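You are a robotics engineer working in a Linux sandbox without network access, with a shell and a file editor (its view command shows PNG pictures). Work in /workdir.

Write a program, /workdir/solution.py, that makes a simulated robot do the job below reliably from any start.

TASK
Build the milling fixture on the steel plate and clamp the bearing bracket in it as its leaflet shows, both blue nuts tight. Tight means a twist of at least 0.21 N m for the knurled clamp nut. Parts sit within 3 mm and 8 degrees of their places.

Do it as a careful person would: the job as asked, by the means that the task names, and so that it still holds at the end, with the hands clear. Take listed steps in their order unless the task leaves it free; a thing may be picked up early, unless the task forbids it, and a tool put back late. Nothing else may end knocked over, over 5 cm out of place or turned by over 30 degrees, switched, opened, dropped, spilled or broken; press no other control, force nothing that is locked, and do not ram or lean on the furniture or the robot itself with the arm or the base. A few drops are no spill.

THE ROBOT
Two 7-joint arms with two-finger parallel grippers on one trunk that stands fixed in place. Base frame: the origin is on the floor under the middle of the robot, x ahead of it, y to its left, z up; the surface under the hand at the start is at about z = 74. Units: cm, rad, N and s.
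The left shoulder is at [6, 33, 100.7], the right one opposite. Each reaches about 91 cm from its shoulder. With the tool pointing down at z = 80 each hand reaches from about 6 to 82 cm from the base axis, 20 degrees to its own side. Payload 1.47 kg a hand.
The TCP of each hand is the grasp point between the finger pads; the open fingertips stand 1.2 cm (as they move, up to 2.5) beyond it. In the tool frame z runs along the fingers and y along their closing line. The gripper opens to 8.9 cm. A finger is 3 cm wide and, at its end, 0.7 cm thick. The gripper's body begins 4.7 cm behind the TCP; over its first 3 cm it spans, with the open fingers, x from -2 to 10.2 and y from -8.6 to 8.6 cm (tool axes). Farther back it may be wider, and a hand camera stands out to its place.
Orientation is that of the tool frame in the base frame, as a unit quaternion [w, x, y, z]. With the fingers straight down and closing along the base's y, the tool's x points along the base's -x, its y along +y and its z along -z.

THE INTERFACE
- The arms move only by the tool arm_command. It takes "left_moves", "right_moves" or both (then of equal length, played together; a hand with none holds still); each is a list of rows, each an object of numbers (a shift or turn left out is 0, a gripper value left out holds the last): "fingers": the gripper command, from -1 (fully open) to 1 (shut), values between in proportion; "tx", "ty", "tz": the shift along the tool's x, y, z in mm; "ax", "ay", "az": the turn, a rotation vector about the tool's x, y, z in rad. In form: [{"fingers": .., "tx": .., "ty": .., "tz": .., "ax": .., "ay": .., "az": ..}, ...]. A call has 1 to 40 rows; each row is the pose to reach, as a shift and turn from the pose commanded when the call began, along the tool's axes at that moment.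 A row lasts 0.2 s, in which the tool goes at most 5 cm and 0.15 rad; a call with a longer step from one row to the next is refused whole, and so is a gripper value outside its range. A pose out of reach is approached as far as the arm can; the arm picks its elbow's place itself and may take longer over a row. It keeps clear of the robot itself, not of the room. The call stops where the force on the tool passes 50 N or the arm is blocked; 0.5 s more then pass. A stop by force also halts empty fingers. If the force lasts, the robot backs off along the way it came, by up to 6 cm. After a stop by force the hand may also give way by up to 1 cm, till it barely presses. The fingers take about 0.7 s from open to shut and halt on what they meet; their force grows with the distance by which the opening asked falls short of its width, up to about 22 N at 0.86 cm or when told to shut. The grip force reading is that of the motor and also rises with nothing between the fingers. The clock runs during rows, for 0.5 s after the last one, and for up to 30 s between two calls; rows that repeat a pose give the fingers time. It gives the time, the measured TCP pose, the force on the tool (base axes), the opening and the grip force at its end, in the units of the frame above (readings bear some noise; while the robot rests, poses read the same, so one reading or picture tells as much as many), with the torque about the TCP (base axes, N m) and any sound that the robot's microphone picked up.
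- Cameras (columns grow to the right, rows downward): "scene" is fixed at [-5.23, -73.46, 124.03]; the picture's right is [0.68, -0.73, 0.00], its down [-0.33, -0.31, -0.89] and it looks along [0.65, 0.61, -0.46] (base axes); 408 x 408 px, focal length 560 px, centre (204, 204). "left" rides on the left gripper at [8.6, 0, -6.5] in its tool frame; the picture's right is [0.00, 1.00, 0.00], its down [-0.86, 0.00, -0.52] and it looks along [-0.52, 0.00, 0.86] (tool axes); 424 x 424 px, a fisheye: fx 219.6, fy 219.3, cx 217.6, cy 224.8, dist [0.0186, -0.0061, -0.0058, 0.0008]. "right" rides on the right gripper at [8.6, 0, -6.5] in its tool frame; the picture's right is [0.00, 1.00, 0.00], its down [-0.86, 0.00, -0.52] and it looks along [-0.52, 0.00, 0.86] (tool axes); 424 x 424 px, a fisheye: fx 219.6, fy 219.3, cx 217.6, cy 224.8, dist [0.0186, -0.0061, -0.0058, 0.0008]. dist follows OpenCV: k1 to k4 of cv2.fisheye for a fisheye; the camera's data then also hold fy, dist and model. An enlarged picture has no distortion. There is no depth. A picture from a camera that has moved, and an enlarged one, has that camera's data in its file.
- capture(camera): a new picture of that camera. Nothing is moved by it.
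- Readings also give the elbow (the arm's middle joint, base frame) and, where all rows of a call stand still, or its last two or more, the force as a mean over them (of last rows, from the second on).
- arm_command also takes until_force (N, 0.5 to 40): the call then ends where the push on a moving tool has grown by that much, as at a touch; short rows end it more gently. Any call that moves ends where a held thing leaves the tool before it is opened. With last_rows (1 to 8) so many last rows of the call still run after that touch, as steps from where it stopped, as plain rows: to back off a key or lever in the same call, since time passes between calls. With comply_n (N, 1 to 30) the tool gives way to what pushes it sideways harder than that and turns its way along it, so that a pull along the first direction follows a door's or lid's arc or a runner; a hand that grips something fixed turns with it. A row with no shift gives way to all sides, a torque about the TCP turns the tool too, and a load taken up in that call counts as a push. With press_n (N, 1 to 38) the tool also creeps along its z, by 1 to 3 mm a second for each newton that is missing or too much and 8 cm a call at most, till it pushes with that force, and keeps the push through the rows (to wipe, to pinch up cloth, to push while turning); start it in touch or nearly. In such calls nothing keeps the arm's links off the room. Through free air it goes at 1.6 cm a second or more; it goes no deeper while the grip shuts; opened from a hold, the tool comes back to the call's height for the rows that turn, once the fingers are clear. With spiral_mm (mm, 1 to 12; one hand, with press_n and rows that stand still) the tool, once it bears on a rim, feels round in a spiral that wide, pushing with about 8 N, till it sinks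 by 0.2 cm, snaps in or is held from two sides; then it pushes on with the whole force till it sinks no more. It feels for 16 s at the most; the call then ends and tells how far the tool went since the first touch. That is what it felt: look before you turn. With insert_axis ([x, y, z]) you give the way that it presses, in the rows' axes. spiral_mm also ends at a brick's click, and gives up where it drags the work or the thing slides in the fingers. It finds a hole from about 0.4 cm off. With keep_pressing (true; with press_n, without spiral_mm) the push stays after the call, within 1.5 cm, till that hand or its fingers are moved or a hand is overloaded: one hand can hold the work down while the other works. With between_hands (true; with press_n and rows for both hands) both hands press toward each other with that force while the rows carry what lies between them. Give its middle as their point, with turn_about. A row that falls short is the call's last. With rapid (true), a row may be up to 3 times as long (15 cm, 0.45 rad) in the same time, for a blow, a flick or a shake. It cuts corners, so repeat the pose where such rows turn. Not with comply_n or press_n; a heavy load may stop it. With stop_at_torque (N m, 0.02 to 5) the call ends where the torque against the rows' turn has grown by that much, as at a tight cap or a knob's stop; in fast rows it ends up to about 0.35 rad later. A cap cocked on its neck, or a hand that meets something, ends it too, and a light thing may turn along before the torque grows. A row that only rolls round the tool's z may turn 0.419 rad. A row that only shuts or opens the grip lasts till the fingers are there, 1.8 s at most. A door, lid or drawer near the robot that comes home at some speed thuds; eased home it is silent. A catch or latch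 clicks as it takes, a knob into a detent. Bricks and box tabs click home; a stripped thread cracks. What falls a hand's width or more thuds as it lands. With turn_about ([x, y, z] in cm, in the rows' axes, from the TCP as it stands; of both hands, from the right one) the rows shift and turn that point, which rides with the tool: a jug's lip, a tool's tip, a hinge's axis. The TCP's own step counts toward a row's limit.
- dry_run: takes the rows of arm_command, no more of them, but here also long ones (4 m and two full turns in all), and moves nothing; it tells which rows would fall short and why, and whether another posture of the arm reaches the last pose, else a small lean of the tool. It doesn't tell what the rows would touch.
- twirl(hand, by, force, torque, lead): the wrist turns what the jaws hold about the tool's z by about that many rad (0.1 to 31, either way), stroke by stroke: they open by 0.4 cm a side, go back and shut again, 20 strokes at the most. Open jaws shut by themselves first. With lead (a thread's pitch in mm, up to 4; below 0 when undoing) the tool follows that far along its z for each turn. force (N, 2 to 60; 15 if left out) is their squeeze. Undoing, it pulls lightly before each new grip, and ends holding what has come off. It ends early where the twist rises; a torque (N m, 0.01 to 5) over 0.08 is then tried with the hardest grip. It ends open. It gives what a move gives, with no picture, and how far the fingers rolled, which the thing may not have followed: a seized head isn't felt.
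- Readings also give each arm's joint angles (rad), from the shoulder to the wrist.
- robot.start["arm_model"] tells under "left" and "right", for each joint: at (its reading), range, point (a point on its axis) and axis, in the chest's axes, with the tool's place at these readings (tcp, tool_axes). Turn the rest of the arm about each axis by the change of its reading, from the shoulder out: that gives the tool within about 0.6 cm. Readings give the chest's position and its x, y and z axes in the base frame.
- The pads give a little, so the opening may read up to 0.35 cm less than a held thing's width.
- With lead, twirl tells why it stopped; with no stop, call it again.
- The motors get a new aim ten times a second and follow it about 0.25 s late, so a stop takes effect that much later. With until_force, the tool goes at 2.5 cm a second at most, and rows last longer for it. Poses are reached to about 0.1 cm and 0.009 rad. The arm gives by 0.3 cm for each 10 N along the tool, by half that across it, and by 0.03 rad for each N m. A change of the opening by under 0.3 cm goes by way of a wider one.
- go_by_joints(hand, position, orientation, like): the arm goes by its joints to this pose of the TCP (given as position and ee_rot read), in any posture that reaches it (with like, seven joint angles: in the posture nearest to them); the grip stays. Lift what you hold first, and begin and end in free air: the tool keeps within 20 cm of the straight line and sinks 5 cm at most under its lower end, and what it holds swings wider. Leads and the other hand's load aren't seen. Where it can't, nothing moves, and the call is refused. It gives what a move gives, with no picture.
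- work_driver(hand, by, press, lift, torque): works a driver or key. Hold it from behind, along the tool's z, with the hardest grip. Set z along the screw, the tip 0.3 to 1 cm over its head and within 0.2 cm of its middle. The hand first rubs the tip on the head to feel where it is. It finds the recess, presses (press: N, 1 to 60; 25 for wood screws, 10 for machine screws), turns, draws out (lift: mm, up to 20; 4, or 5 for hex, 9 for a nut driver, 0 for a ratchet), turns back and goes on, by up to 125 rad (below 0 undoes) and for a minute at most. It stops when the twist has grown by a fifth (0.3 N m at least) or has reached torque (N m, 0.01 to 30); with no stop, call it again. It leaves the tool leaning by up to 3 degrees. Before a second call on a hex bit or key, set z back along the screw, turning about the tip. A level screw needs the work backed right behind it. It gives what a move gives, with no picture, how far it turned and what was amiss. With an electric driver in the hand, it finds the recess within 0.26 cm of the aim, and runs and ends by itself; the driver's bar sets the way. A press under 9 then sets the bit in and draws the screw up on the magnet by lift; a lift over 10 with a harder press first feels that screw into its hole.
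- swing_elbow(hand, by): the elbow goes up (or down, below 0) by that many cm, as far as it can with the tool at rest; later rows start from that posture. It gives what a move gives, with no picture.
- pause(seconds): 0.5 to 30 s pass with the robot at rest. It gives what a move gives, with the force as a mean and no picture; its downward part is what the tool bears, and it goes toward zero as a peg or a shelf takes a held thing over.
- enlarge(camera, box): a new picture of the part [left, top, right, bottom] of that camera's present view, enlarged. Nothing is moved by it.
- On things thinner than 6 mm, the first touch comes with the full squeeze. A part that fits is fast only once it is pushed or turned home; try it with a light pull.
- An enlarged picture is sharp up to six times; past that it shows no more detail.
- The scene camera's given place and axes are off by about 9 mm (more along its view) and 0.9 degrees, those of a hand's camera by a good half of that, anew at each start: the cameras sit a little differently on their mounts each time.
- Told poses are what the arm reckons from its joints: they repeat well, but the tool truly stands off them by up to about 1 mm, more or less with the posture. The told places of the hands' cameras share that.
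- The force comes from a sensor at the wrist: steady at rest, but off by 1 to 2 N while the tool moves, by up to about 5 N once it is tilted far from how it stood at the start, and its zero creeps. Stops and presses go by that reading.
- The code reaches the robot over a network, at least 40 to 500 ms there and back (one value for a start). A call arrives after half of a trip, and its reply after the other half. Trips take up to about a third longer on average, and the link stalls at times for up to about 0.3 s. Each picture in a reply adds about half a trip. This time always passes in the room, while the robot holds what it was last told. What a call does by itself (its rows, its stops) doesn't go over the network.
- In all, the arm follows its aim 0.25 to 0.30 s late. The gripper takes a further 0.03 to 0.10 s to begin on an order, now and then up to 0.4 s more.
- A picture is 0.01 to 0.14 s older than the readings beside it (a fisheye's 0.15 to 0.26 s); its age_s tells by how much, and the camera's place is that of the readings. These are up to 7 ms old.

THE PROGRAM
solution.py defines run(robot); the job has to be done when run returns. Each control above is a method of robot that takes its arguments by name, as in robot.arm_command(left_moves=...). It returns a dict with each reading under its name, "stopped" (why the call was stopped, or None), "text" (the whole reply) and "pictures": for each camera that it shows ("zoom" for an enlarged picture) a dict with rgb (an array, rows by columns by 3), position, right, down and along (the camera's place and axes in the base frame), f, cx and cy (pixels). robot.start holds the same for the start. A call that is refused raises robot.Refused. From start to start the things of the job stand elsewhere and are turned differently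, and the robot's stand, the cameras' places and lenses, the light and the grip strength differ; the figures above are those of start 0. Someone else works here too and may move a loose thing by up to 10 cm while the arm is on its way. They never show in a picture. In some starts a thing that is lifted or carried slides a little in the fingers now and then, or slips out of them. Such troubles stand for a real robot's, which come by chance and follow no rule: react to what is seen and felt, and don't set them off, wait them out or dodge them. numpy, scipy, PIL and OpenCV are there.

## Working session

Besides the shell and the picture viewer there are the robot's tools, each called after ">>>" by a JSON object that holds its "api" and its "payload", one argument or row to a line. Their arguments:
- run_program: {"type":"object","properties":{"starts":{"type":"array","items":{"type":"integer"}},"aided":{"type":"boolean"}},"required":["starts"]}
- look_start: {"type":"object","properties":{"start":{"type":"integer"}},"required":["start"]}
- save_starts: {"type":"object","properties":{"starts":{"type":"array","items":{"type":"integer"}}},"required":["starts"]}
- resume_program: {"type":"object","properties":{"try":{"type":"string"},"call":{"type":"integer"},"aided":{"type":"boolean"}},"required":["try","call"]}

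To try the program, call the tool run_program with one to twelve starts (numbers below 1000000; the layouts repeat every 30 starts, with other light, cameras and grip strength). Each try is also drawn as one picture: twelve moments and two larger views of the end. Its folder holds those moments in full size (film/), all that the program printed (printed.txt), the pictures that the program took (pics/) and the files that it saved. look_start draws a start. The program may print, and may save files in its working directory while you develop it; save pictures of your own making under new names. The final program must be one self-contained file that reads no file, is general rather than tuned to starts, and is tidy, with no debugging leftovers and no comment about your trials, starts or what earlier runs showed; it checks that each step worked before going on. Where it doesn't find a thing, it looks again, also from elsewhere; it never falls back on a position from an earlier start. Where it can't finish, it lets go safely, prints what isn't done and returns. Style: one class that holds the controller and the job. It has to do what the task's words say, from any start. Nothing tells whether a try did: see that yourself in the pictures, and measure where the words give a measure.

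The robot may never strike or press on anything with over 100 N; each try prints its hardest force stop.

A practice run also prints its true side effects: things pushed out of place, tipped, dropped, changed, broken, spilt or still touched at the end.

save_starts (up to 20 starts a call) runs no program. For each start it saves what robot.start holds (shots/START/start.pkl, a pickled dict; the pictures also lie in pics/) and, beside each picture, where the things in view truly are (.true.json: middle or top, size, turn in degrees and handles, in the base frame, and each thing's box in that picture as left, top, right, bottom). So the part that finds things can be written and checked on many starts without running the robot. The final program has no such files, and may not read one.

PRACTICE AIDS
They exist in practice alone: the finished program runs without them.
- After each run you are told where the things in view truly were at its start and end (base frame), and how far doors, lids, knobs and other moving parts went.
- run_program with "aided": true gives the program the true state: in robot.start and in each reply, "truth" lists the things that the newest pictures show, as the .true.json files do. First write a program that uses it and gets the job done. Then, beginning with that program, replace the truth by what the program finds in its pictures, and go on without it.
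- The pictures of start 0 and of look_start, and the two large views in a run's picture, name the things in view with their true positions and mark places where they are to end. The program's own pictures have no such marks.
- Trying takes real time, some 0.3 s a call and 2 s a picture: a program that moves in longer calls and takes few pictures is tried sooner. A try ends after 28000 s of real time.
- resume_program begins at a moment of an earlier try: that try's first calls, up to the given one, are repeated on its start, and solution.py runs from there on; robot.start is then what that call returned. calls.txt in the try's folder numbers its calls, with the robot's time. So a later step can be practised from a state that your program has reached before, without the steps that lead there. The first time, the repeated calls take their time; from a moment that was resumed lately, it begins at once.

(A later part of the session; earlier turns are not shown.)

```bash
cd /workdir; cat dev/src/c_robot.py
```

```text
# ---------------------------------------------------------------- the controller and the job

ROW_KEYS = ("tx", "ty", "tz", "ax", "ay", "az")
SEARCH_ORDER = ("clamp nut", "heel post", "clamping strap", "bearing bracket", "thick washer", "rest pad", "locating pin")
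SURVEY = [(x, y) for i, x in enumerate((32, 16, 0, -16, -32)) for y in (-16, 6)[::(-1) ** i]]
TRIES_FOR_A_PLACE = 7
TIGHT, TIGHTEN_TO, THREAD_PITCH = 0.21, 0.33, 1.25


class FixtureBuilder:
    """Drives the robot through the job. A step that does not work out raises RuntimeError and is tried afresh."""

    def __init__(self, robot):
        self.robot = robot
        self.readings = dict(robot.start)
        self.kit = make_kit()
        self.commanded = {}
        for hand in SHOULDERS:
            roll = robot.start[hand + "_joint angles"][6] * robot.start["arm_model"][hand]["axis"][6][2]
            self.commanded[hand] = course_of(self.tool(hand), np.pi * np.sign(roll))
        self.hand = "right"
        self.mount = {hand: np.eye(4) for hand in SHOULDERS}
        self.white = {hand: np.ones(3) for hand in SHOULDERS}
        self.plate = frame((66, -4, PLATE_TOP), turn(z=-np.pi / 2))
        self.bench = with_pieces(np.full(MAP_SHAPE, TABLE, np.float32), [BOARD_BLOCK, RACK_BLOCK, PLATE.pieces[0]])
        self.backdrop = np.float32(TABLE + np.clip(2.4 * (map_points(0, 1)[..., 1] - 11.5), 0, 27))
        self.parts = []
        self.held = None
        self.barred = []
        self.tight = set()

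    # ------------------------------------------------------------ moving

    def tool(self, hand=None):
        w, x, y, z = self.readings[(hand or self.hand) + "_ee_rot"]
        return frame(self.readings[(hand or self.hand) + "_position"], Rotation.from_quat([x, y, z, w]).as_matrix())

    def reading(self, name):
        return self.readings[f"{self.hand}_{name}"]

    def rows(self, courses):
        start = invert(tool_pose(self.commanded[self.hand]))
        steps = [start @ tool_pose(course) for course in courses]
        return [dict(zip(ROW_KEYS, np.r_[10 * step[:3, 3], Rotation.from_matrix(step[:3, :3]).as_rotvec()].tolist()))
                for step in steps]

    def command(self, control, aim=None, **arguments):
        """Calls a control of the robot and keeps track of the pose that the hand was last told."""
        try:
            reply = control(**arguments)
        except self.robot.Refused as refusal:
            raise RuntimeError(f"a move was refused: {refusal}") from refusal
        self.readings.update(reply)
        measured = course_of(self.tool(), (self.commanded[self.hand] if aim is None else aim)[3])
        arrived = aim is not None and not reply["stopped"] and np.abs(measured - aim).max() < 0.25
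        self.commanded[self.hand] = aim + 0.25 * (measured - aim) if arrived else measured
        return arrived

    def play(self, courses, **options):
        """Runs the hand through the courses, one to a row. Tells whether it arrived."""
        for first in range(0, len(courses), 40):
            some = courses[first:first + 40]
            if not self.command(self.robot.arm_command, some[-1], **{self.hand + "_moves": self.rows(some)}, **options):
                return False
        return True

    def glide(self, tool, pace=2.0, **options):
        """Goes straight to a nearby tool pose by pace cm a row."""
        start = self.commanded[self.hand]
        end = course_of(tool, start[3])
        return self.play(subdivide([start, end, end], pace, 0.1), **options)

    def set_fingers(self, width):
        fingers = float(np.clip(1 - 2 * width / FULL_OPENING, -1, 1))
        self.command(self.robot.arm_command, self.commanded[self.hand], **{self.hand + "_moves": [{"fingers": fingers}] * 2})

    def bearing(self, point):
        return np.arctan2(*(point - SHOULDERS[self.hand])[1::-1])

    def route(self, end):
        """Waypoints to a course: up, across where nothing stands in the way and the arm reaches, and down."""
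        start = self.commanded[self.hand]
        points = np.vstack(hand_points(self.reading("gripper_width")))
        if self.held:
            points = np.vstack([points, apply(self.held.grip, self.held.kind.shape.edges[::4, :3])])
        layers = self.obstacles(self.held)
        for inward, lift in product((0, 7, 15), (0, 1.5, 3, 5, 8, 12)):
            tops = [np.r_[course[:2], max(start[2], end[2]) + lift, course[3:]] for course in (start, end)]
            pulled = [top - inward * np.r_[np.cos(self.bearing(top[:3])), np.sin(self.bearing(top[:3])), 0, 0, 0, 0]
                      for top in tops]
            across = [tops[0], *(pulled if inward else []), tops[1]]
            tools = np.array([tool_pose(course) for course in subdivide([tops[0], *across], 1.5, 0.1)])
            strain = arm_strain(self.hand, tools, swing_limit=np.pi, slack=0.3)
            if np.isfinite(strain).all() and not collides(layers, invert(self.plate) @ tools, points, 3).any():
                return [start, *across, end]
        return None

    def travel(self, tool, hand=None, onward=None):
        """Takes a hand to a tool pose, having made sure that the arm can get there and to the onward pose."""
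        if hand not in (None, self.hand):
            self.park()
            self.hand = hand
        end = course_of(tool, self.bearing(tool[:3, 3]))
        waypoints = self.route(end)
        if waypoints is None or not self.reaches(waypoints + ([] if onward is None else [course_of(onward, end[3])])):
            self.barred.append((self.hand, tool if onward is None else onward))
            return False
        steps = subdivide(waypoints[:2], 2.5, 0.14) + subdivide(waypoints[1:-1], 4.5, 0.14)
        if not self.play(steps + subdivide([waypoints[-2]] * 2 + [end] * 2, 2.5, 0.14)):
            raise RuntimeError("the hand was stopped on its way")
        return True

    def reaches(self, waypoints):
        reply = self.robot.dry_run(**{self.hand + "_moves": self.rows(subdivide(waypoints, 30, 1.0))})
        return not reply.get(self.hand + " hand would fall short")

    def park(self):
        if np.abs(self.commanded[self.hand] - PARKED[self.hand]).max() > 1 and not self.travel(tool_pose(PARKED[self.hand])):
            raise RuntimeError("the hand found no way back")

    # ------------------------------------------------------------ what stands where

    def pieces(self, without=None):
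        return [apply(part.pose, piece) for part in self.parts if part is not without for piece in part.kind.shape.pieces]

    def obstacles(self, without=None):
        loose = [apply(invert(self.plate), piece) for piece in self.pieces(without)]
        return with_margins(with_pieces(np.maximum(self.bench, self.backdrop), [NEXT_BENCH, *UPRIGHTS, *loose]))

    def effort(self, hand, tools):
        cost = arm_strain(hand, tools)
        for barred_hand, barred in self.barred:
            if barred_hand == hand:
                alike = np.einsum("nij,ij->n", tools[:, :3, :3], barred[:3, :3]) > 1 + 2 * np.cos(0.3)
                cost[alike & (np.linalg.norm(tools[:, :3, 3] - barred[:3, 3], axis=1) < 3)] = np.inf
        return cost

    def clearance_cost(self, layers, tools, widths):
        """Nothing where the hand has room at all of these openings, more where it is tight, infinite where it has none."""
        tools = invert(self.plate) @ tools
        cost = np.zeros(len(tools))
        for (fingers, body), (extra, penalty) in product(map(hand_points, widths), ((0, np.inf), (1, 0.4))):
            levels = np.repeat([extra, 1 + extra], [len(fingers), len(body)])
            still = np.flatnonzero(np.isfinite(cost))
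            cost[still[collides(layers, tools[still], np.vstack([fingers, body]), levels)]] += penalty
        return cost

    # ------------------------------------------------------------ looking

    def look(self, point, radius):
        """An enlarged picture of what lies within radius of a point, by the working hand's camera."""
        lens = self.robot.start["pictures"][self.hand]
        x, y, z = apply(invert(self.tool() @ CAMERA @ self.mount[self.hand]), point)
        off_axis = np.hypot(x, y) + 1e-9
        middle = np.array([lens["cx"], lens["cy"]]) + lens["f"] * np.arctan2(off_axis, z) * np.array([x, y]) / off_axis
        half = max(35, lens["f"] * np.arctan(radius / np.hypot(off_axis, z)))
        box = np.clip(np.r_[middle - half, middle + half], 0, lens["rgb"].shape[0]).astype(int).tolist()
        picture = self.robot.enlarge(camera=self.hand, box=box)["pictures"]["zoom"]
        return make_view(picture, self.tool(), self.reading("gripper_width"), self.mount[self.hand], self.white[self.hand])

    def view_from(self, point, offset, pitch, radius, hand=None, heading=None, swing=0.0):
        """Looks at a point with the tool as nearly as it can at this pitch and with the point at this offset from it."""
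        layers = self.obstacles()
        options = lattice(np.arange(0, 1.01, 0.1), (1, 1.25, 1.5), (0, -0.3, 0.3, -0.7, 0.7, -1.3, 1.3))
        wish = np.abs(options - [pitch, 1, 0]) @ [3, 3, 1.5]
        choices = []
        for side in [hand] if hand else SHOULDERS:
            ahead = np.arctan2(*(point - SHOULDERS[side])[1::-1]) + swing if heading is None else heading
            tools = np.array([tool_pose([*point, ahead + aside, tilt, 0]) @ frame(-scale * np.array(offset))
                              for tilt, scale, aside in options])
            costs = wish + self.effort(side, tools) + 0.5 * (side != self.hand) + 0.05 * abs(point[1] - SHOULDERS[side][1])
            costs[collides(layers, invert(self.plate) @ tools, np.vstack(hand_points(FULL_OPENING)), 3)] = np.inf
            choices += [(cost, side, tool) for cost, tool in zip(costs, tools) if np.isfinite(cost)]
        for _, side, tool in sorted(choices, key=lambda choice: choice[0])[:12]:
            if np.isfinite(self.effort(side, tool[None])[0]) and self.travel(tool, side):
                return self.look(point, radius)
        raise RuntimeError("no hand can get a view of that place")

    def find_plate(self):
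        for x, y in ((48, -12), (52, -22), (52, 0)):
            end = np.array([x, y, 104, 0, 0.3, 0])
            self.play(subdivide([self.commanded[self.hand], end, end], 4.5, 0.14))
            middle = np.array([x + 18, y + 8, PLATE_TOP])
            view = overhead(self.look(middle, 32), middle, 36)
            pose, clarity = plate_in(view, frame(middle, self.plate[:3, :3]), 24, np.radians(np.arange(-21, 22, 3)))
            if clarity > 0.6:
                self.plate = frame((*pose[:2, 3], PLATE_TOP), turn(z=np.arctan2(pose[1, 0], pose[0, 0])))
                return
        raise RuntimeError("the plate was not found")

    def calibrate_camera(self, hand):
        views = [self.view_from(self.plate[:3, 3], offset, pitch, 13, hand, swing=swing) for offset, pitch, swing in (
            ((1, 0, 14), 0.1, 0.7), ((0, 0, 18), 0.3, 0), ((2, 0, 13), 0.8, 0), ((1, 0, 14), 0.1, -0.7))]
        self.plate, self.mount[hand] = calibrate(views, self.plate)
        steel = apply(self.plate, lattice(range(-11, 12, 2), (-3, 3), [0]))[None]
        colours = np.vstack([sample(view.rgb, to_pixels(view, steel))[0] for view in views]) + 1
        self.white[hand] = self.white[hand] * np.median(colours / colours[:, 1:2], 0)

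    def survey(self, spots):
        """Views from above of spots given in the plate's frame."""
        return [self.view_from(apply(self.plate, (x, y, BOARD)), (0, 0, 22), 0.3, 14.5, heading=0) for x, y in spots]

    def missing(self, kind):
        return len(kind.places) - sum(part.kind is kind for part in self.parts)

    def take_stock(self, views, kinds, patience):
        """Takes a close look at what the views hint at, till no part of these kinds is missing."""
        points = map_points(0, 1)
        open_ground = (cv2.dilate(self.backdrop, disc(2)) <= TABLE) & (points[..., 1] > -25.5) & (np.abs(points[..., 0]) < 45)
        for kind in sorted(kinds, key=lambda kind: SEARCH_ORDER.index(kind.name)):
            if self.missing(kind):
                for _, spot in sightings(views, self.plate, kind, self.pieces(), open_ground)[:self.missing(kind) + patience]:
                    if self.missing(kind):
                        self.identify(kind, apply(self.plate, spot))

    def identify(self, kind, point):
        """Looks at a point from two sides, and notes the part if one of this kind lies there."""
        views = [self.view_from(point, (3, -5.5, 11), 0, kind.radius + 2)]
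        views.append(self.view_from(point, (3, 5.5, 11), self.commanded[self.hand][4], kind.radius + 2, self.hand))
        pose = self.recognise(views, kind, point)
        if pose is not None and not any(apart(pose, part.pose) < 1.2 for part in self.parts if not part.placed):
            if not any(apart(pose, part.pose) < 0.8 for part in self.parts):
                self.parts.append(Record(kind=kind, pose=pose, placed=False, grip=None))

    def recognise(self, views, kind, point):
        around = self.bench[map_cells(apply(invert(self.plate), point) + lattice((-2, 0, 2), (-2, 0, 2), [0]))]
        shifts = lattice(*[spaced(-1.6, 1.6, 0.1)] * 2, spaced(-2.6, 3.4, 0.2))
        guesses = likely_poses(views, kind.shape, point, [self.plate[:3, :3] @ axes for axes in kind.turns], shifts, 6,
                               floors=PLATE_TOP + np.array([around.min(), around.max() + 0.8]))
        pose = best_supported(views, kind.shape, [fit(views, kind.shape, guess, [0.5] * 3 + [0.15] * 3) for guess in guesses])
        if abs(pose[2, 2]) > np.cos(0.35):
            axes = turn(z=np.arctan2(pose[1, 0], pose[0, 0])) @ (np.eye(3) if pose[2, 2] > 0 else TOOL_DOWN)
            level = fit(views, kind.shape, frame(pose[:3, 3], axes), [0.3, 0.3, 0.3, 1e-4, 1e-4, 0.05])
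            if support(views, kind.shape, level).mean() > 0.88 * support(views, kind.shape, pose).mean():
                pose = level
        if not shows(views, kind, pose):
            return None
        corners = apply(invert(self.plate) @ pose, kind.shape.edges[:, :3])
        floor = with_pieces(self.bench, UPRIGHTS)[map_cells(corners)]
        gap = (corners[:, 2] - floor).min()
        return raised(pose, -gap) if abs(gap) < 0.35 else pose

    def search(self, kind, near=None):
        """Looks for the missing parts of a kind: first round where one was last, then all over the bench."""
        rounds = [[(x + dx, y + dy) for x, y in SURVEY] for dx, dy in ((7, 5), (-5, -3))]
        if near is not None:
            x, y, _ = apply(invert(self.plate), near)
            rounds = [[(x, np.clip(y, -18, 7))]] + rounds
        for spots in rounds:
            if self.missing(kind):
                self.take_stock(self.survey(spots), [kind], patience=2 if len(spots) == 1 else 6)

    # ------------------------------------------------------------ planning

    def grasp_costs(self, hand, kind, pose, layers, opening, steepest=np.pi):
        """For a part at this pose, the cost of each grasp of its kind and the tool pose that has it."""
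        grasps = kind.grasps
        tools = pose @ kind.spins[None] @ grasps.tools[:, None]
        costs = self.effort(hand, tools.reshape(-1, 4, 4)).reshape(tools.shape[:2])
        costs[tools[..., 2, 2] > -np.cos(steepest)] = np.inf
        costs += 3 * tools[..., 2, 1] ** 2
        for width in np.unique(grasps.widths):
            open_to = np.isfinite(costs) & (grasps.widths == width)[:, None]
            costs[open_to] += self.clearance_cost(layers, tools[open_to], (width + opening, width))
        best = costs.argmin(1)
        return Record(costs=costs.min(1), tools=tools[np.arange(len(best)), best])

    def resting_poses(self, part, lying):
        """Where a part can be set down on the board to be taken afresh: upright, or else on its side."""
        kind = part.kind
        free = np.uint8(self.obstacles(part)[0] < BOARD + 0.2) * np.uint8(self.bench == BOARD)
        spots = lattice(range(-16, 17, 2), (-11, -13, -15), [0])
        room = CELL * cv2.distanceTransform(free, cv2.DIST_L2, 5)[map_cells(spots)]
        spot = spots[np.argmax(np.minimum(room, kind.radius + 3) - 0.03 * np.abs(apply(self.plate, spots)[:, 1]))]
        headings = [turn(z=a) for a in np.radians(np.arange(0, 360, 45))]
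        attitudes = [heading @ turn(x=np.pi / 2) for heading in headings] if lying else headings[:1 if kind.round else 8]
        return [self.plate @ frame(spot + UP * (BOARD - (kind.points @ axes[2]).min()), axes) for axes in attitudes]

    def plan(self, kind, place):
        """The next move toward filling a place: which part, by which hand and grasp, and where to."""
        loose = [part for part in self.parts if part.kind is kind and not part.placed]
        goal = raised(self.plate @ place, kind.gap)
        options = []
        for part in loose:
            layers = self.obstacles(part)

            def table(pose, opening, steepest=np.pi):
                return {hand: self.grasp_costs(hand, kind, pose, layers, opening, steepest) for hand in SHOULDERS}

            def link(source, target, extra=0.0):
                totals = {hand: source[hand].costs + target[hand].costs + kind.grasps.costs for hand in SHOULDERS}
                hand = min(totals, key=lambda side: totals[side].min())
                index = totals[hand].argmin()
                return Record(cost=totals[hand][index] + extra, part=part, hand=hand, tool=source[hand].tools[index],
                              width=kind.grasps.widths[index], rest=None)

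            here, there = table(part.pose, 1.1), table(goal, 0.6, kind.steepest)
            best = link(here, there)
            for lying in (False, True):
                if best.cost > (8 if lying else 4):
                    for rest in self.resting_poses(part, lying):
                        between = table(rest, 1.1)
                        step = link(here, between, min(link(between, there).cost, 20) + 1)
                        if step.cost < best.cost:
                            best, step.rest = step, rest
            options.append(best)
        best = min(options, key=lambda option: option.cost, default=None)
        if best is None or not np.isfinite(best.cost):
            raise RuntimeError(f"no {kind.name} was found that a hand can take")
        return best

    # ------------------------------------------------------------ taking and placing

    def pick(self, step):
        part, kind = step.part, step.part.kind
        closing = step.tool[:3, 1]
        away = (UP - closing[2] * closing) / np.sqrt(1 - closing[2] ** 2)
        lowest = apply(step.tool, hand_points(step.width)[0])[:, 2].min()
        back = frame(away * max(apply(part.pose, kind.points)[:, 2].max() + 1.2 - lowest, 2.5) / away[2])
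        if not self.travel(back @ step.tool, step.hand, onward=step.tool):
            raise RuntimeError(f"the arm cannot take the {kind.name} that way")
        self.set_fingers(step.width + 1.1)
        view = self.look(part.pose[:3, 3], kind.radius + 1.2)
        seen = fit([view], kind.shape, part.pose, [0.3, 0.3, 0.01, 0.003, 0.003, 0.003 if kind.round else 0.03])
        if apart(seen, part.pose) > 0.45 or not shows([view], kind, seen):
            self.lose(part)
            raise RuntimeError(f"the {kind.name} is not where it was")
        tool = seen @ invert(part.pose) @ step.tool
        part.pose = seen
        self.glide(back @ tool)
        if not self.glide(tool, 0.4, until_force=6) and apart(self.tool(), tool) > 0.2:
            self.barred.append((self.hand, step.tool))
            self.glide(back @ tool)
            raise RuntimeError(f"the hand met something on its way to the {kind.name}")
        self.set_fingers(0)
        if abs(self.reading("gripper_width") - step.width + 0.1) > 0.35:
            self.set_fingers(step.width + 1.1)
            self.glide(back @ tool)
            self.lose(part)
            raise RuntimeError(f"the fingers missed the {kind.name}")
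        self.held, part.width = part, step.width
        part.grip = invert(self.tool()) @ part.pose
        part.grip[1, 3] = 0
        self.glide(back @ tool, 1.0)

    def lose(self, part):
        self.parts = [other for other in self.parts if other is not part]
        self.last_seen = part.pose[:3, 3]

    def check_hold(self):
        """Sees how the part really sits in the fingers."""
        part, kind, tool = self.held, self.held.kind, self.tool()
        part.pose = tool @ part.grip
        if self.reading("gripper_width") < part.width - 0.5:
            raise RuntimeError(f"the {kind.name} slipped out of the fingers")
        view = self.look(part.pose[:3, 3], kind.radius + 1.2)
        spread = [0.1, 0.03, 0.1, 0.005, 0.05, 0.005]
        pose = fit([view], kind.shape, part.pose, spread, axes=tool[:3, :3])
        if not shows([view], kind, pose):
            turns = [turn(*(angle * tool[:3, 1])) @ part.pose[:3, :3] for angle in np.radians(np.arange(-42, 43, 6))]
            shifts = lattice(spaced(-1, 1, 0.07), [0], spaced(-1, 1, 0.07)) @ tool[:3, :3].T
            guesses = likely_poses([view], kind.shape, part.pose[:3, 3], turns, shifts, 4)
            pose = best_supported([view], kind.shape, [fit([view], kind.shape, guess, spread, axes=tool[:3, :3]) for guess in guesses])
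            if not shows([view], kind, pose):
                raise RuntimeError(f"the {kind.name} does not show in the fingers")
        part.pose, part.grip = pose, invert(tool) @ pose

    def carry(self, goal, height, steepest=np.pi):
        """Brings the held part to this height over its goal, and gives the goal as turned to suit the hand."""
        part, kind = self.held, self.held.kind
        goals = goal @ kind.spins
        if kind.round:
            goals = goal @ np.array([frame(axes=turn(z=a)) for a in np.radians(np.arange(0, 360, 5))])
        tools = goals @ invert(part.grip)
        room = self.clearance_cost(self.obstacles(part), tools, (part.width + 0.6, part.width))
        roomy = self.clearance_cost(self.obstacles(part), raised(tools, 0.3), (part.width + 0.6, part.width))
        for _ in range(6):
            costs = self.effort(self.hand, tools) + np.minimum(room, roomy + 2)
            best = costs.argmin()
            if np.isfinite(costs[best]) and self.travel(raised(tools[best], height), onward=tools[best]):
                return goals[best]
        raise RuntimeError(f"the arm cannot bring the {kind.name} there")

    def aim(self, goal):
        """The tool pose that puts the held part at the goal, with as little turning as its shape allows."""
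        part = self.held
        if part.kind.round:
            between = goal[:3, :3].T @ self.tool()[:3, :3] @ part.grip[:3, :3]
            goal = goal @ frame(axes=turn(z=np.arctan2(between[1, 0] - between[0, 1], between[0, 0] + between[1, 1])))
        return goal @ invert(part.grip)

    def let_go(self, pose):
        part, self.held = self.held, None
        part.pose = pose
        self.set_fingers(part.width + 0.6)
        top = apply(pose, part.kind.points)[:, 2].max()
        self.glide(raised(self.tool(), max(top + 1.2 - apply(self.tool(), hand_points(part.width)[0])[:, 2].min(), 2)), 0.8)

    def set_down(self, rest):
        """Puts the held part down on the board."""
        part = self.held
        rest = self.carry(rest, 1.5)
        self.check_hold()
        tool = self.aim(rest)
        self.glide(raised(tool, 0.5))
        self.glide(raised(tool, -0.5), 0.06, until_force=2.5)
        landed = self.tool() @ part.grip
        self.let_go(frame((*landed[:2, 3], rest[2, 3]), rest[:3, :3]))

    def plate_as_seen(self):
        """The plate's pose by the camera where it is now, which takes out the arm's own errors."""
        view = self.look(self.plate[:3, 3], 15)
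        pose = fit([view], PLATE, self.plate, [0.15, 0.15, 0.1, 0.004, 0.004, 0.006], (0.4, 0.3, 0.2, 0.12, 0.08))
        return pose

    def insert(self, place):
        """Puts the held part in its place on the plate."""
        part, kind = self.held, self.held.kind
        goal = self.carry(raised(self.plate @ place, kind.gap), kind.entry - kind.gap + 0.8)
        self.check_hold()
        goal = self.plate_as_seen() @ invert(self.plate) @ goal
        tool = self.aim(goal)
        self.glide(raised(tool, kind.entry - kind.gap + 0.4))
        self.glide(raised(tool, -0.3 if not kind.gap else 0), 0.12, until_force=6)
        if self.tool()[2, 3] - tool[2, 3] > 0.35:
            self.feel_in()
        if self.tool()[2, 3] - tool[2, 3] > 0.35:
            self.glide(raised(tool, kind.entry + 0.8))
            raise RuntimeError(f"the {kind.name} did not go home")
        self.let_go(self.plate @ place)
        self.confirm(part)

    def feel_in(self):
        downward = (-UP @ self.tool()[:3, :3]).tolist()
        self.command(self.robot.arm_command, **{self.hand + "_moves": [{}] * 3}, press_n=10, spiral_mm=4, insert_axis=downward)

    def confirm(self, part):
        view = self.look(part.pose[:3, 3], part.kind.radius + 1.2)
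        seen = fit([view], part.kind.shape, part.pose, [0.2, 0.2, 0.02, 0.03, 0.03, 0.03])
        if apart(seen, part.pose) > 0.35 or not shows([view], part.kind, seen):
            self.lose(part)
            raise RuntimeError(f"the {part.kind.name} does not show in its place")
        part.placed = True

    # ------------------------------------------------------------ the job

    def recover(self):
        """After a step that failed: puts down what the hand still holds, or notes that it is gone."""
        part = self.held
        if part and self.reading("gripper_width") > part.width - 0.5:
            self.set_down(self.resting_poses(part, False)[0])
        elif part:
            part.pose, self.held = self.tool() @ part.grip, None
            self.lose(part)

    def fill(self, kind, place):
        for _ in range(TRIES_FOR_A_PLACE):
            try:
                self.recover()
                if self.missing(kind):
                    self.search(kind, self.last_seen)
                step = self.plan(kind, place)
                self.pick(step)
                if step.rest is None:
                    self.insert(place)
                    return
                self.set_down(step.rest)
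            except RuntimeError as trouble:
                print(f"Trying again: {trouble}.")
        raise RuntimeError(f"a {kind.name} could not be put in its place")

    def prepare(self):
        self.last_seen = None
        self.hand = "left"
        self.play(subdivide([self.commanded["left"], PARKED["left"]], 4.5, 0.14))
        self.hand = "right"
        self.find_plate()
        for hand in ("left", "right"):
            self.calibrate_camera(hand)
        views = self.survey(SURVEY)
        self.backdrop = backdrop(views, self.plate)
        self.take_stock(views, self.kit, patience=4)

    def build(self):
        try:
            self.prepare()
            for kind in self.kit:
                for place in kind.places:
                    self.fill(kind, place)
        except RuntimeError as trouble:
            print(f"Not finished: {trouble}.")
        self.park()


def run(robot):
    FixtureBuilder(robot).build()
```

```bash
cd /workdir; cat dev/src/z_debug.py dev/src/x_stopnut.py; ls runs/008_start32 | head -30; wc runs/008_*/log.txt
```

```text
# ================= DEBUG (development only)
import time as _time, pickle as _pickle, traceback as _tb, functools as _ft
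np.set_printoptions(precision=2, suppress=True, linewidth=220)
_log = open("log.txt", "w", buffering=1); _B = [None]; _n = [0]; _calls = [0]; _truth = {}; _events = []
def L(*a):
    b = _B[0]; print("[%4.0f c%d]" % (b.readings.get("clock", 0), _calls[0]), *a, file=_log)
def short(x):
    b = _B[0]
    if isinstance(x, Record):
        if hasattr(x, "name"): return x.name.split()[-1]
        if hasattr(x, "part"): return "%s %s cost %.1f w%.1f tool %s rest %s" % (short(x.part), x.hand, x.cost, x.width, course_of(x.tool, 0), x.rest is not None and short(x.rest))
        if hasattr(x, "kind"): return short(x.kind) + short(x.pose)
        return "rec"
    if isinstance(x, np.ndarray) and x.shape == (4, 4): return "%s T%.0f" % (x[:3, 3], np.degrees(slant(x)))
    if isinstance(x, list): return "[%d]" % len(x)
    return str(x)
def overlay(views, shape, pose, tag):
    ims = []
    for v in views:
        im = np.uint8(np.clip(v.rgb[..., ::-1], 0, 255)).copy()
        for u in outline(v, shape, pose)[1]: cv2.circle(im, (int(u[0] + .5), int(u[1] + .5)), 1, (0, 255, 255), -1)
        im = cv2.resize(im, (360, 360), interpolation=cv2.INTER_AREA); cv2.putText(im, "%d %s" % (_n[0], tag), (3, 14), 0, .5, (255, 255, 255), 1); ims.append(im)
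    cv2.imwrite("o%03d_%s.jpg" % (_n[0], tag.split()[0]), np.hstack(ims)); _n[0] += 1
    return _n[0] - 1
def near_truth(kind, pose):
    ts = [t for t in _truth.get("now", []) if t["name"].split()[-1] == kind.name.split()[-1]]
    if not ts: return ""
    t = min(ts, key=lambda t: np.linalg.norm(pose[:3, 3] - t["centre"])); return "err %s trueT%d" % (pose[:3, 3] - t["centre"], t["tilt"])
_where = [""]
_shows = shows
def shows(views, kind, pose):
    ok = _shows(views, kind, pose); s = support(views, kind.shape, pose).mean()
    L("   shows#%d" % overlay(views, kind.shape, pose, "%s %s %.2f %s" % (_where[-1], short(kind), s, ok)), _where[-1], short(kind), short(pose), "%.2f" % s, ok, near_truth(kind, pose))
    return ok
class Spy:
    def __init__(s, r): s.r = r; s.start = r.start; s.Refused = r.Refused
    def __getattr__(s, name):
        def f(**k):
            r = getattr(s.r, name)(**k); _calls[0] += 1; h = _B[0].hand
            if "truth" in r and name in ("enlarge", "capture"): _truth["now"] = r["truth"]
            opts = {a: b for a, b in k.items() if "moves" not in a}
            if name == "dry_run":
                if any("short" in key for key in r): L("   dry:", r["text"][:400].replace("\n", " "))
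            elif name != "enlarge" and (opts or r.get("stopped")):
                L("    ", name, opts, "->", np.array(r[h + "_position"]), "F", np.array(r[h + "_force"]), "M", np.array(r[h + "_ft_torque"]), "w", r[h + "_gripper_width"], "|", r.get("stopped"), "|",
                  {a: b for a, b in r.items() if not a.startswith(("left_", "right_", "chest")) and a not in ("text", "pictures", "stopped", "clock", "truth")})
            elif r.get("sound") or r.get("heard"): L("   sound", r.get("sound"), r.get("heard"))
            return r
        return f
def _wrap(name):
    f = getattr(FixtureBuilder, name)
    def g(self, *a, **k):
        t = _time.process_time(); _where.append(name)
        try: r = f(self, *a, **k)
        except RuntimeError as e:
            if not hasattr(e, "told"): e.told = 1; L("!!", name, *map(short, a), "RAISED", e); _events.append("%.0f:%s" % (self.readings["clock"], e))
            raise
        finally: _where.pop()
        extra = ""
        if name == "plate_as_seen": extra = "shift %s rot %s" % ((r - self.plate)[:3, 3], 100 * Rotation.from_matrix(r[:3, :3] @ self.plate[:3, :3].T).as_rotvec())
        if name in ("check_hold", "pick") and self.held: extra = "grip %s axis %s w %.2f" % (self.held.grip[:3, 3], self.held.grip[:3, 2], self.reading("gripper_width"))
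        if name == "carry": extra = "course %s" % self.commanded[self.hand]
        if name == "aim": extra = "course %s" % course_of(r, 0)
        if name == "calibrate_camera": extra = "%s %s" % (self.plate[:3, 3], self.mount[self.hand][:3, 3])
        L(name, *map(short, a), "=>", short(r) if r is not None else "", extra, "cpu%.1f" % (_time.process_time() - t))
        if name in ("fill", "prepare"): _save(self)
        return r
    setattr(FixtureBuilder, name, g)
def _save(b):
    st = {k: v for k, v in b.__dict__.items() if k not in ("robot", "kit", "parts", "readings", "held", "bench")}
    st["parts"] = [dict(p.__dict__, kind=b.kit.index(p.kind) if 0 else [k.name for k in b.kit].index(p.kind.name)) for p in b.parts]
    st["backdrop"] = st["backdrop"].astype(np.float16); st["lens"] = {h: dict(p, rgb=p["rgb"][:, :1]) for h, p in b.robot.start["pictures"].items()}
    _pickle.dump(st, open("state_%d.pkl" % _calls[0], "wb")); L("saved state", _calls[0])
for _name in ("find_plate calibrate_camera identify search plan pick check_hold carry aim set_down plate_as_seen insert feel_in confirm fill prepare "
              "tighten start_nut stroke inspect".split()):
    if hasattr(FixtureBuilder, _name): _wrap(_name)
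_print = print
def run(robot):
    global print
    b = FixtureBuilder(Spy(robot)); _B[0] = b
    print = lambda *a, **k: _print(*a, **k) if k or not str(a[0]).startswith("Trying") else None
    try: b.build()
    except Exception: _print(_tb.format_exc()[-700:]); L(_tb.format_exc())
    _print("placed", sum(p.placed for p in b.parts), "cpu %.0f" % _time.process_time(), "events", len(_events))
_ins = FixtureBuilder.insert
def _insert(self, place):
    if "nut" in self.held.kind.name:
        kind = self.held.kind
        goal = self.carry(self.plate @ place, kind.entry + 0.8); self.check_hold()
        goal = self.plate_as_seen() @ invert(self.plate) @ goal; tool = self.aim(goal)
        self.glide(raised(tool, kind.entry + 0.4)); L("nut ready", tool.tolist()); _save(self)
        self.glide(raised(tool, 0), 0.08, until_force=4); L("nut above seat", self.tool()[:3, 3] - tool[:3, 3])
        raise ValueError("stop")
    _ins(self, place)
FixtureBuilder.insert = _insert
calls.txt
film
film.png
log.txt
o000_identify.jpg
o001_identify.jpg
o002_identify.jpg
o003_identify.jpg
o004_identify.jpg
o005_identify.jpg
o006_identify.jpg
o007_identify.jpg
o008_identify.jpg
o009_identify.jpg
o010_identify.jpg
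o011_identify.jpg
o012_identify.jpg
o013_identify.jpg
o014_identify.jpg
o015_identify.jpg
o016_pick.jpg
o017_check_hold.jpg
o018_confirm.jpg
o019_pick.jpg
o020_check_hold.jpg
o021_confirm.jpg
o022_pick.jpg
o023_check_hold.jpg
o024_confirm.jpg
o025_pick.jpg
  257  5672 30131 runs/008_start32/log.txt
  133  3027 16072 runs/008_start44/log.txt
   43   509  2874 runs/008_start60/log.txt
  433  9208 49077 total
```

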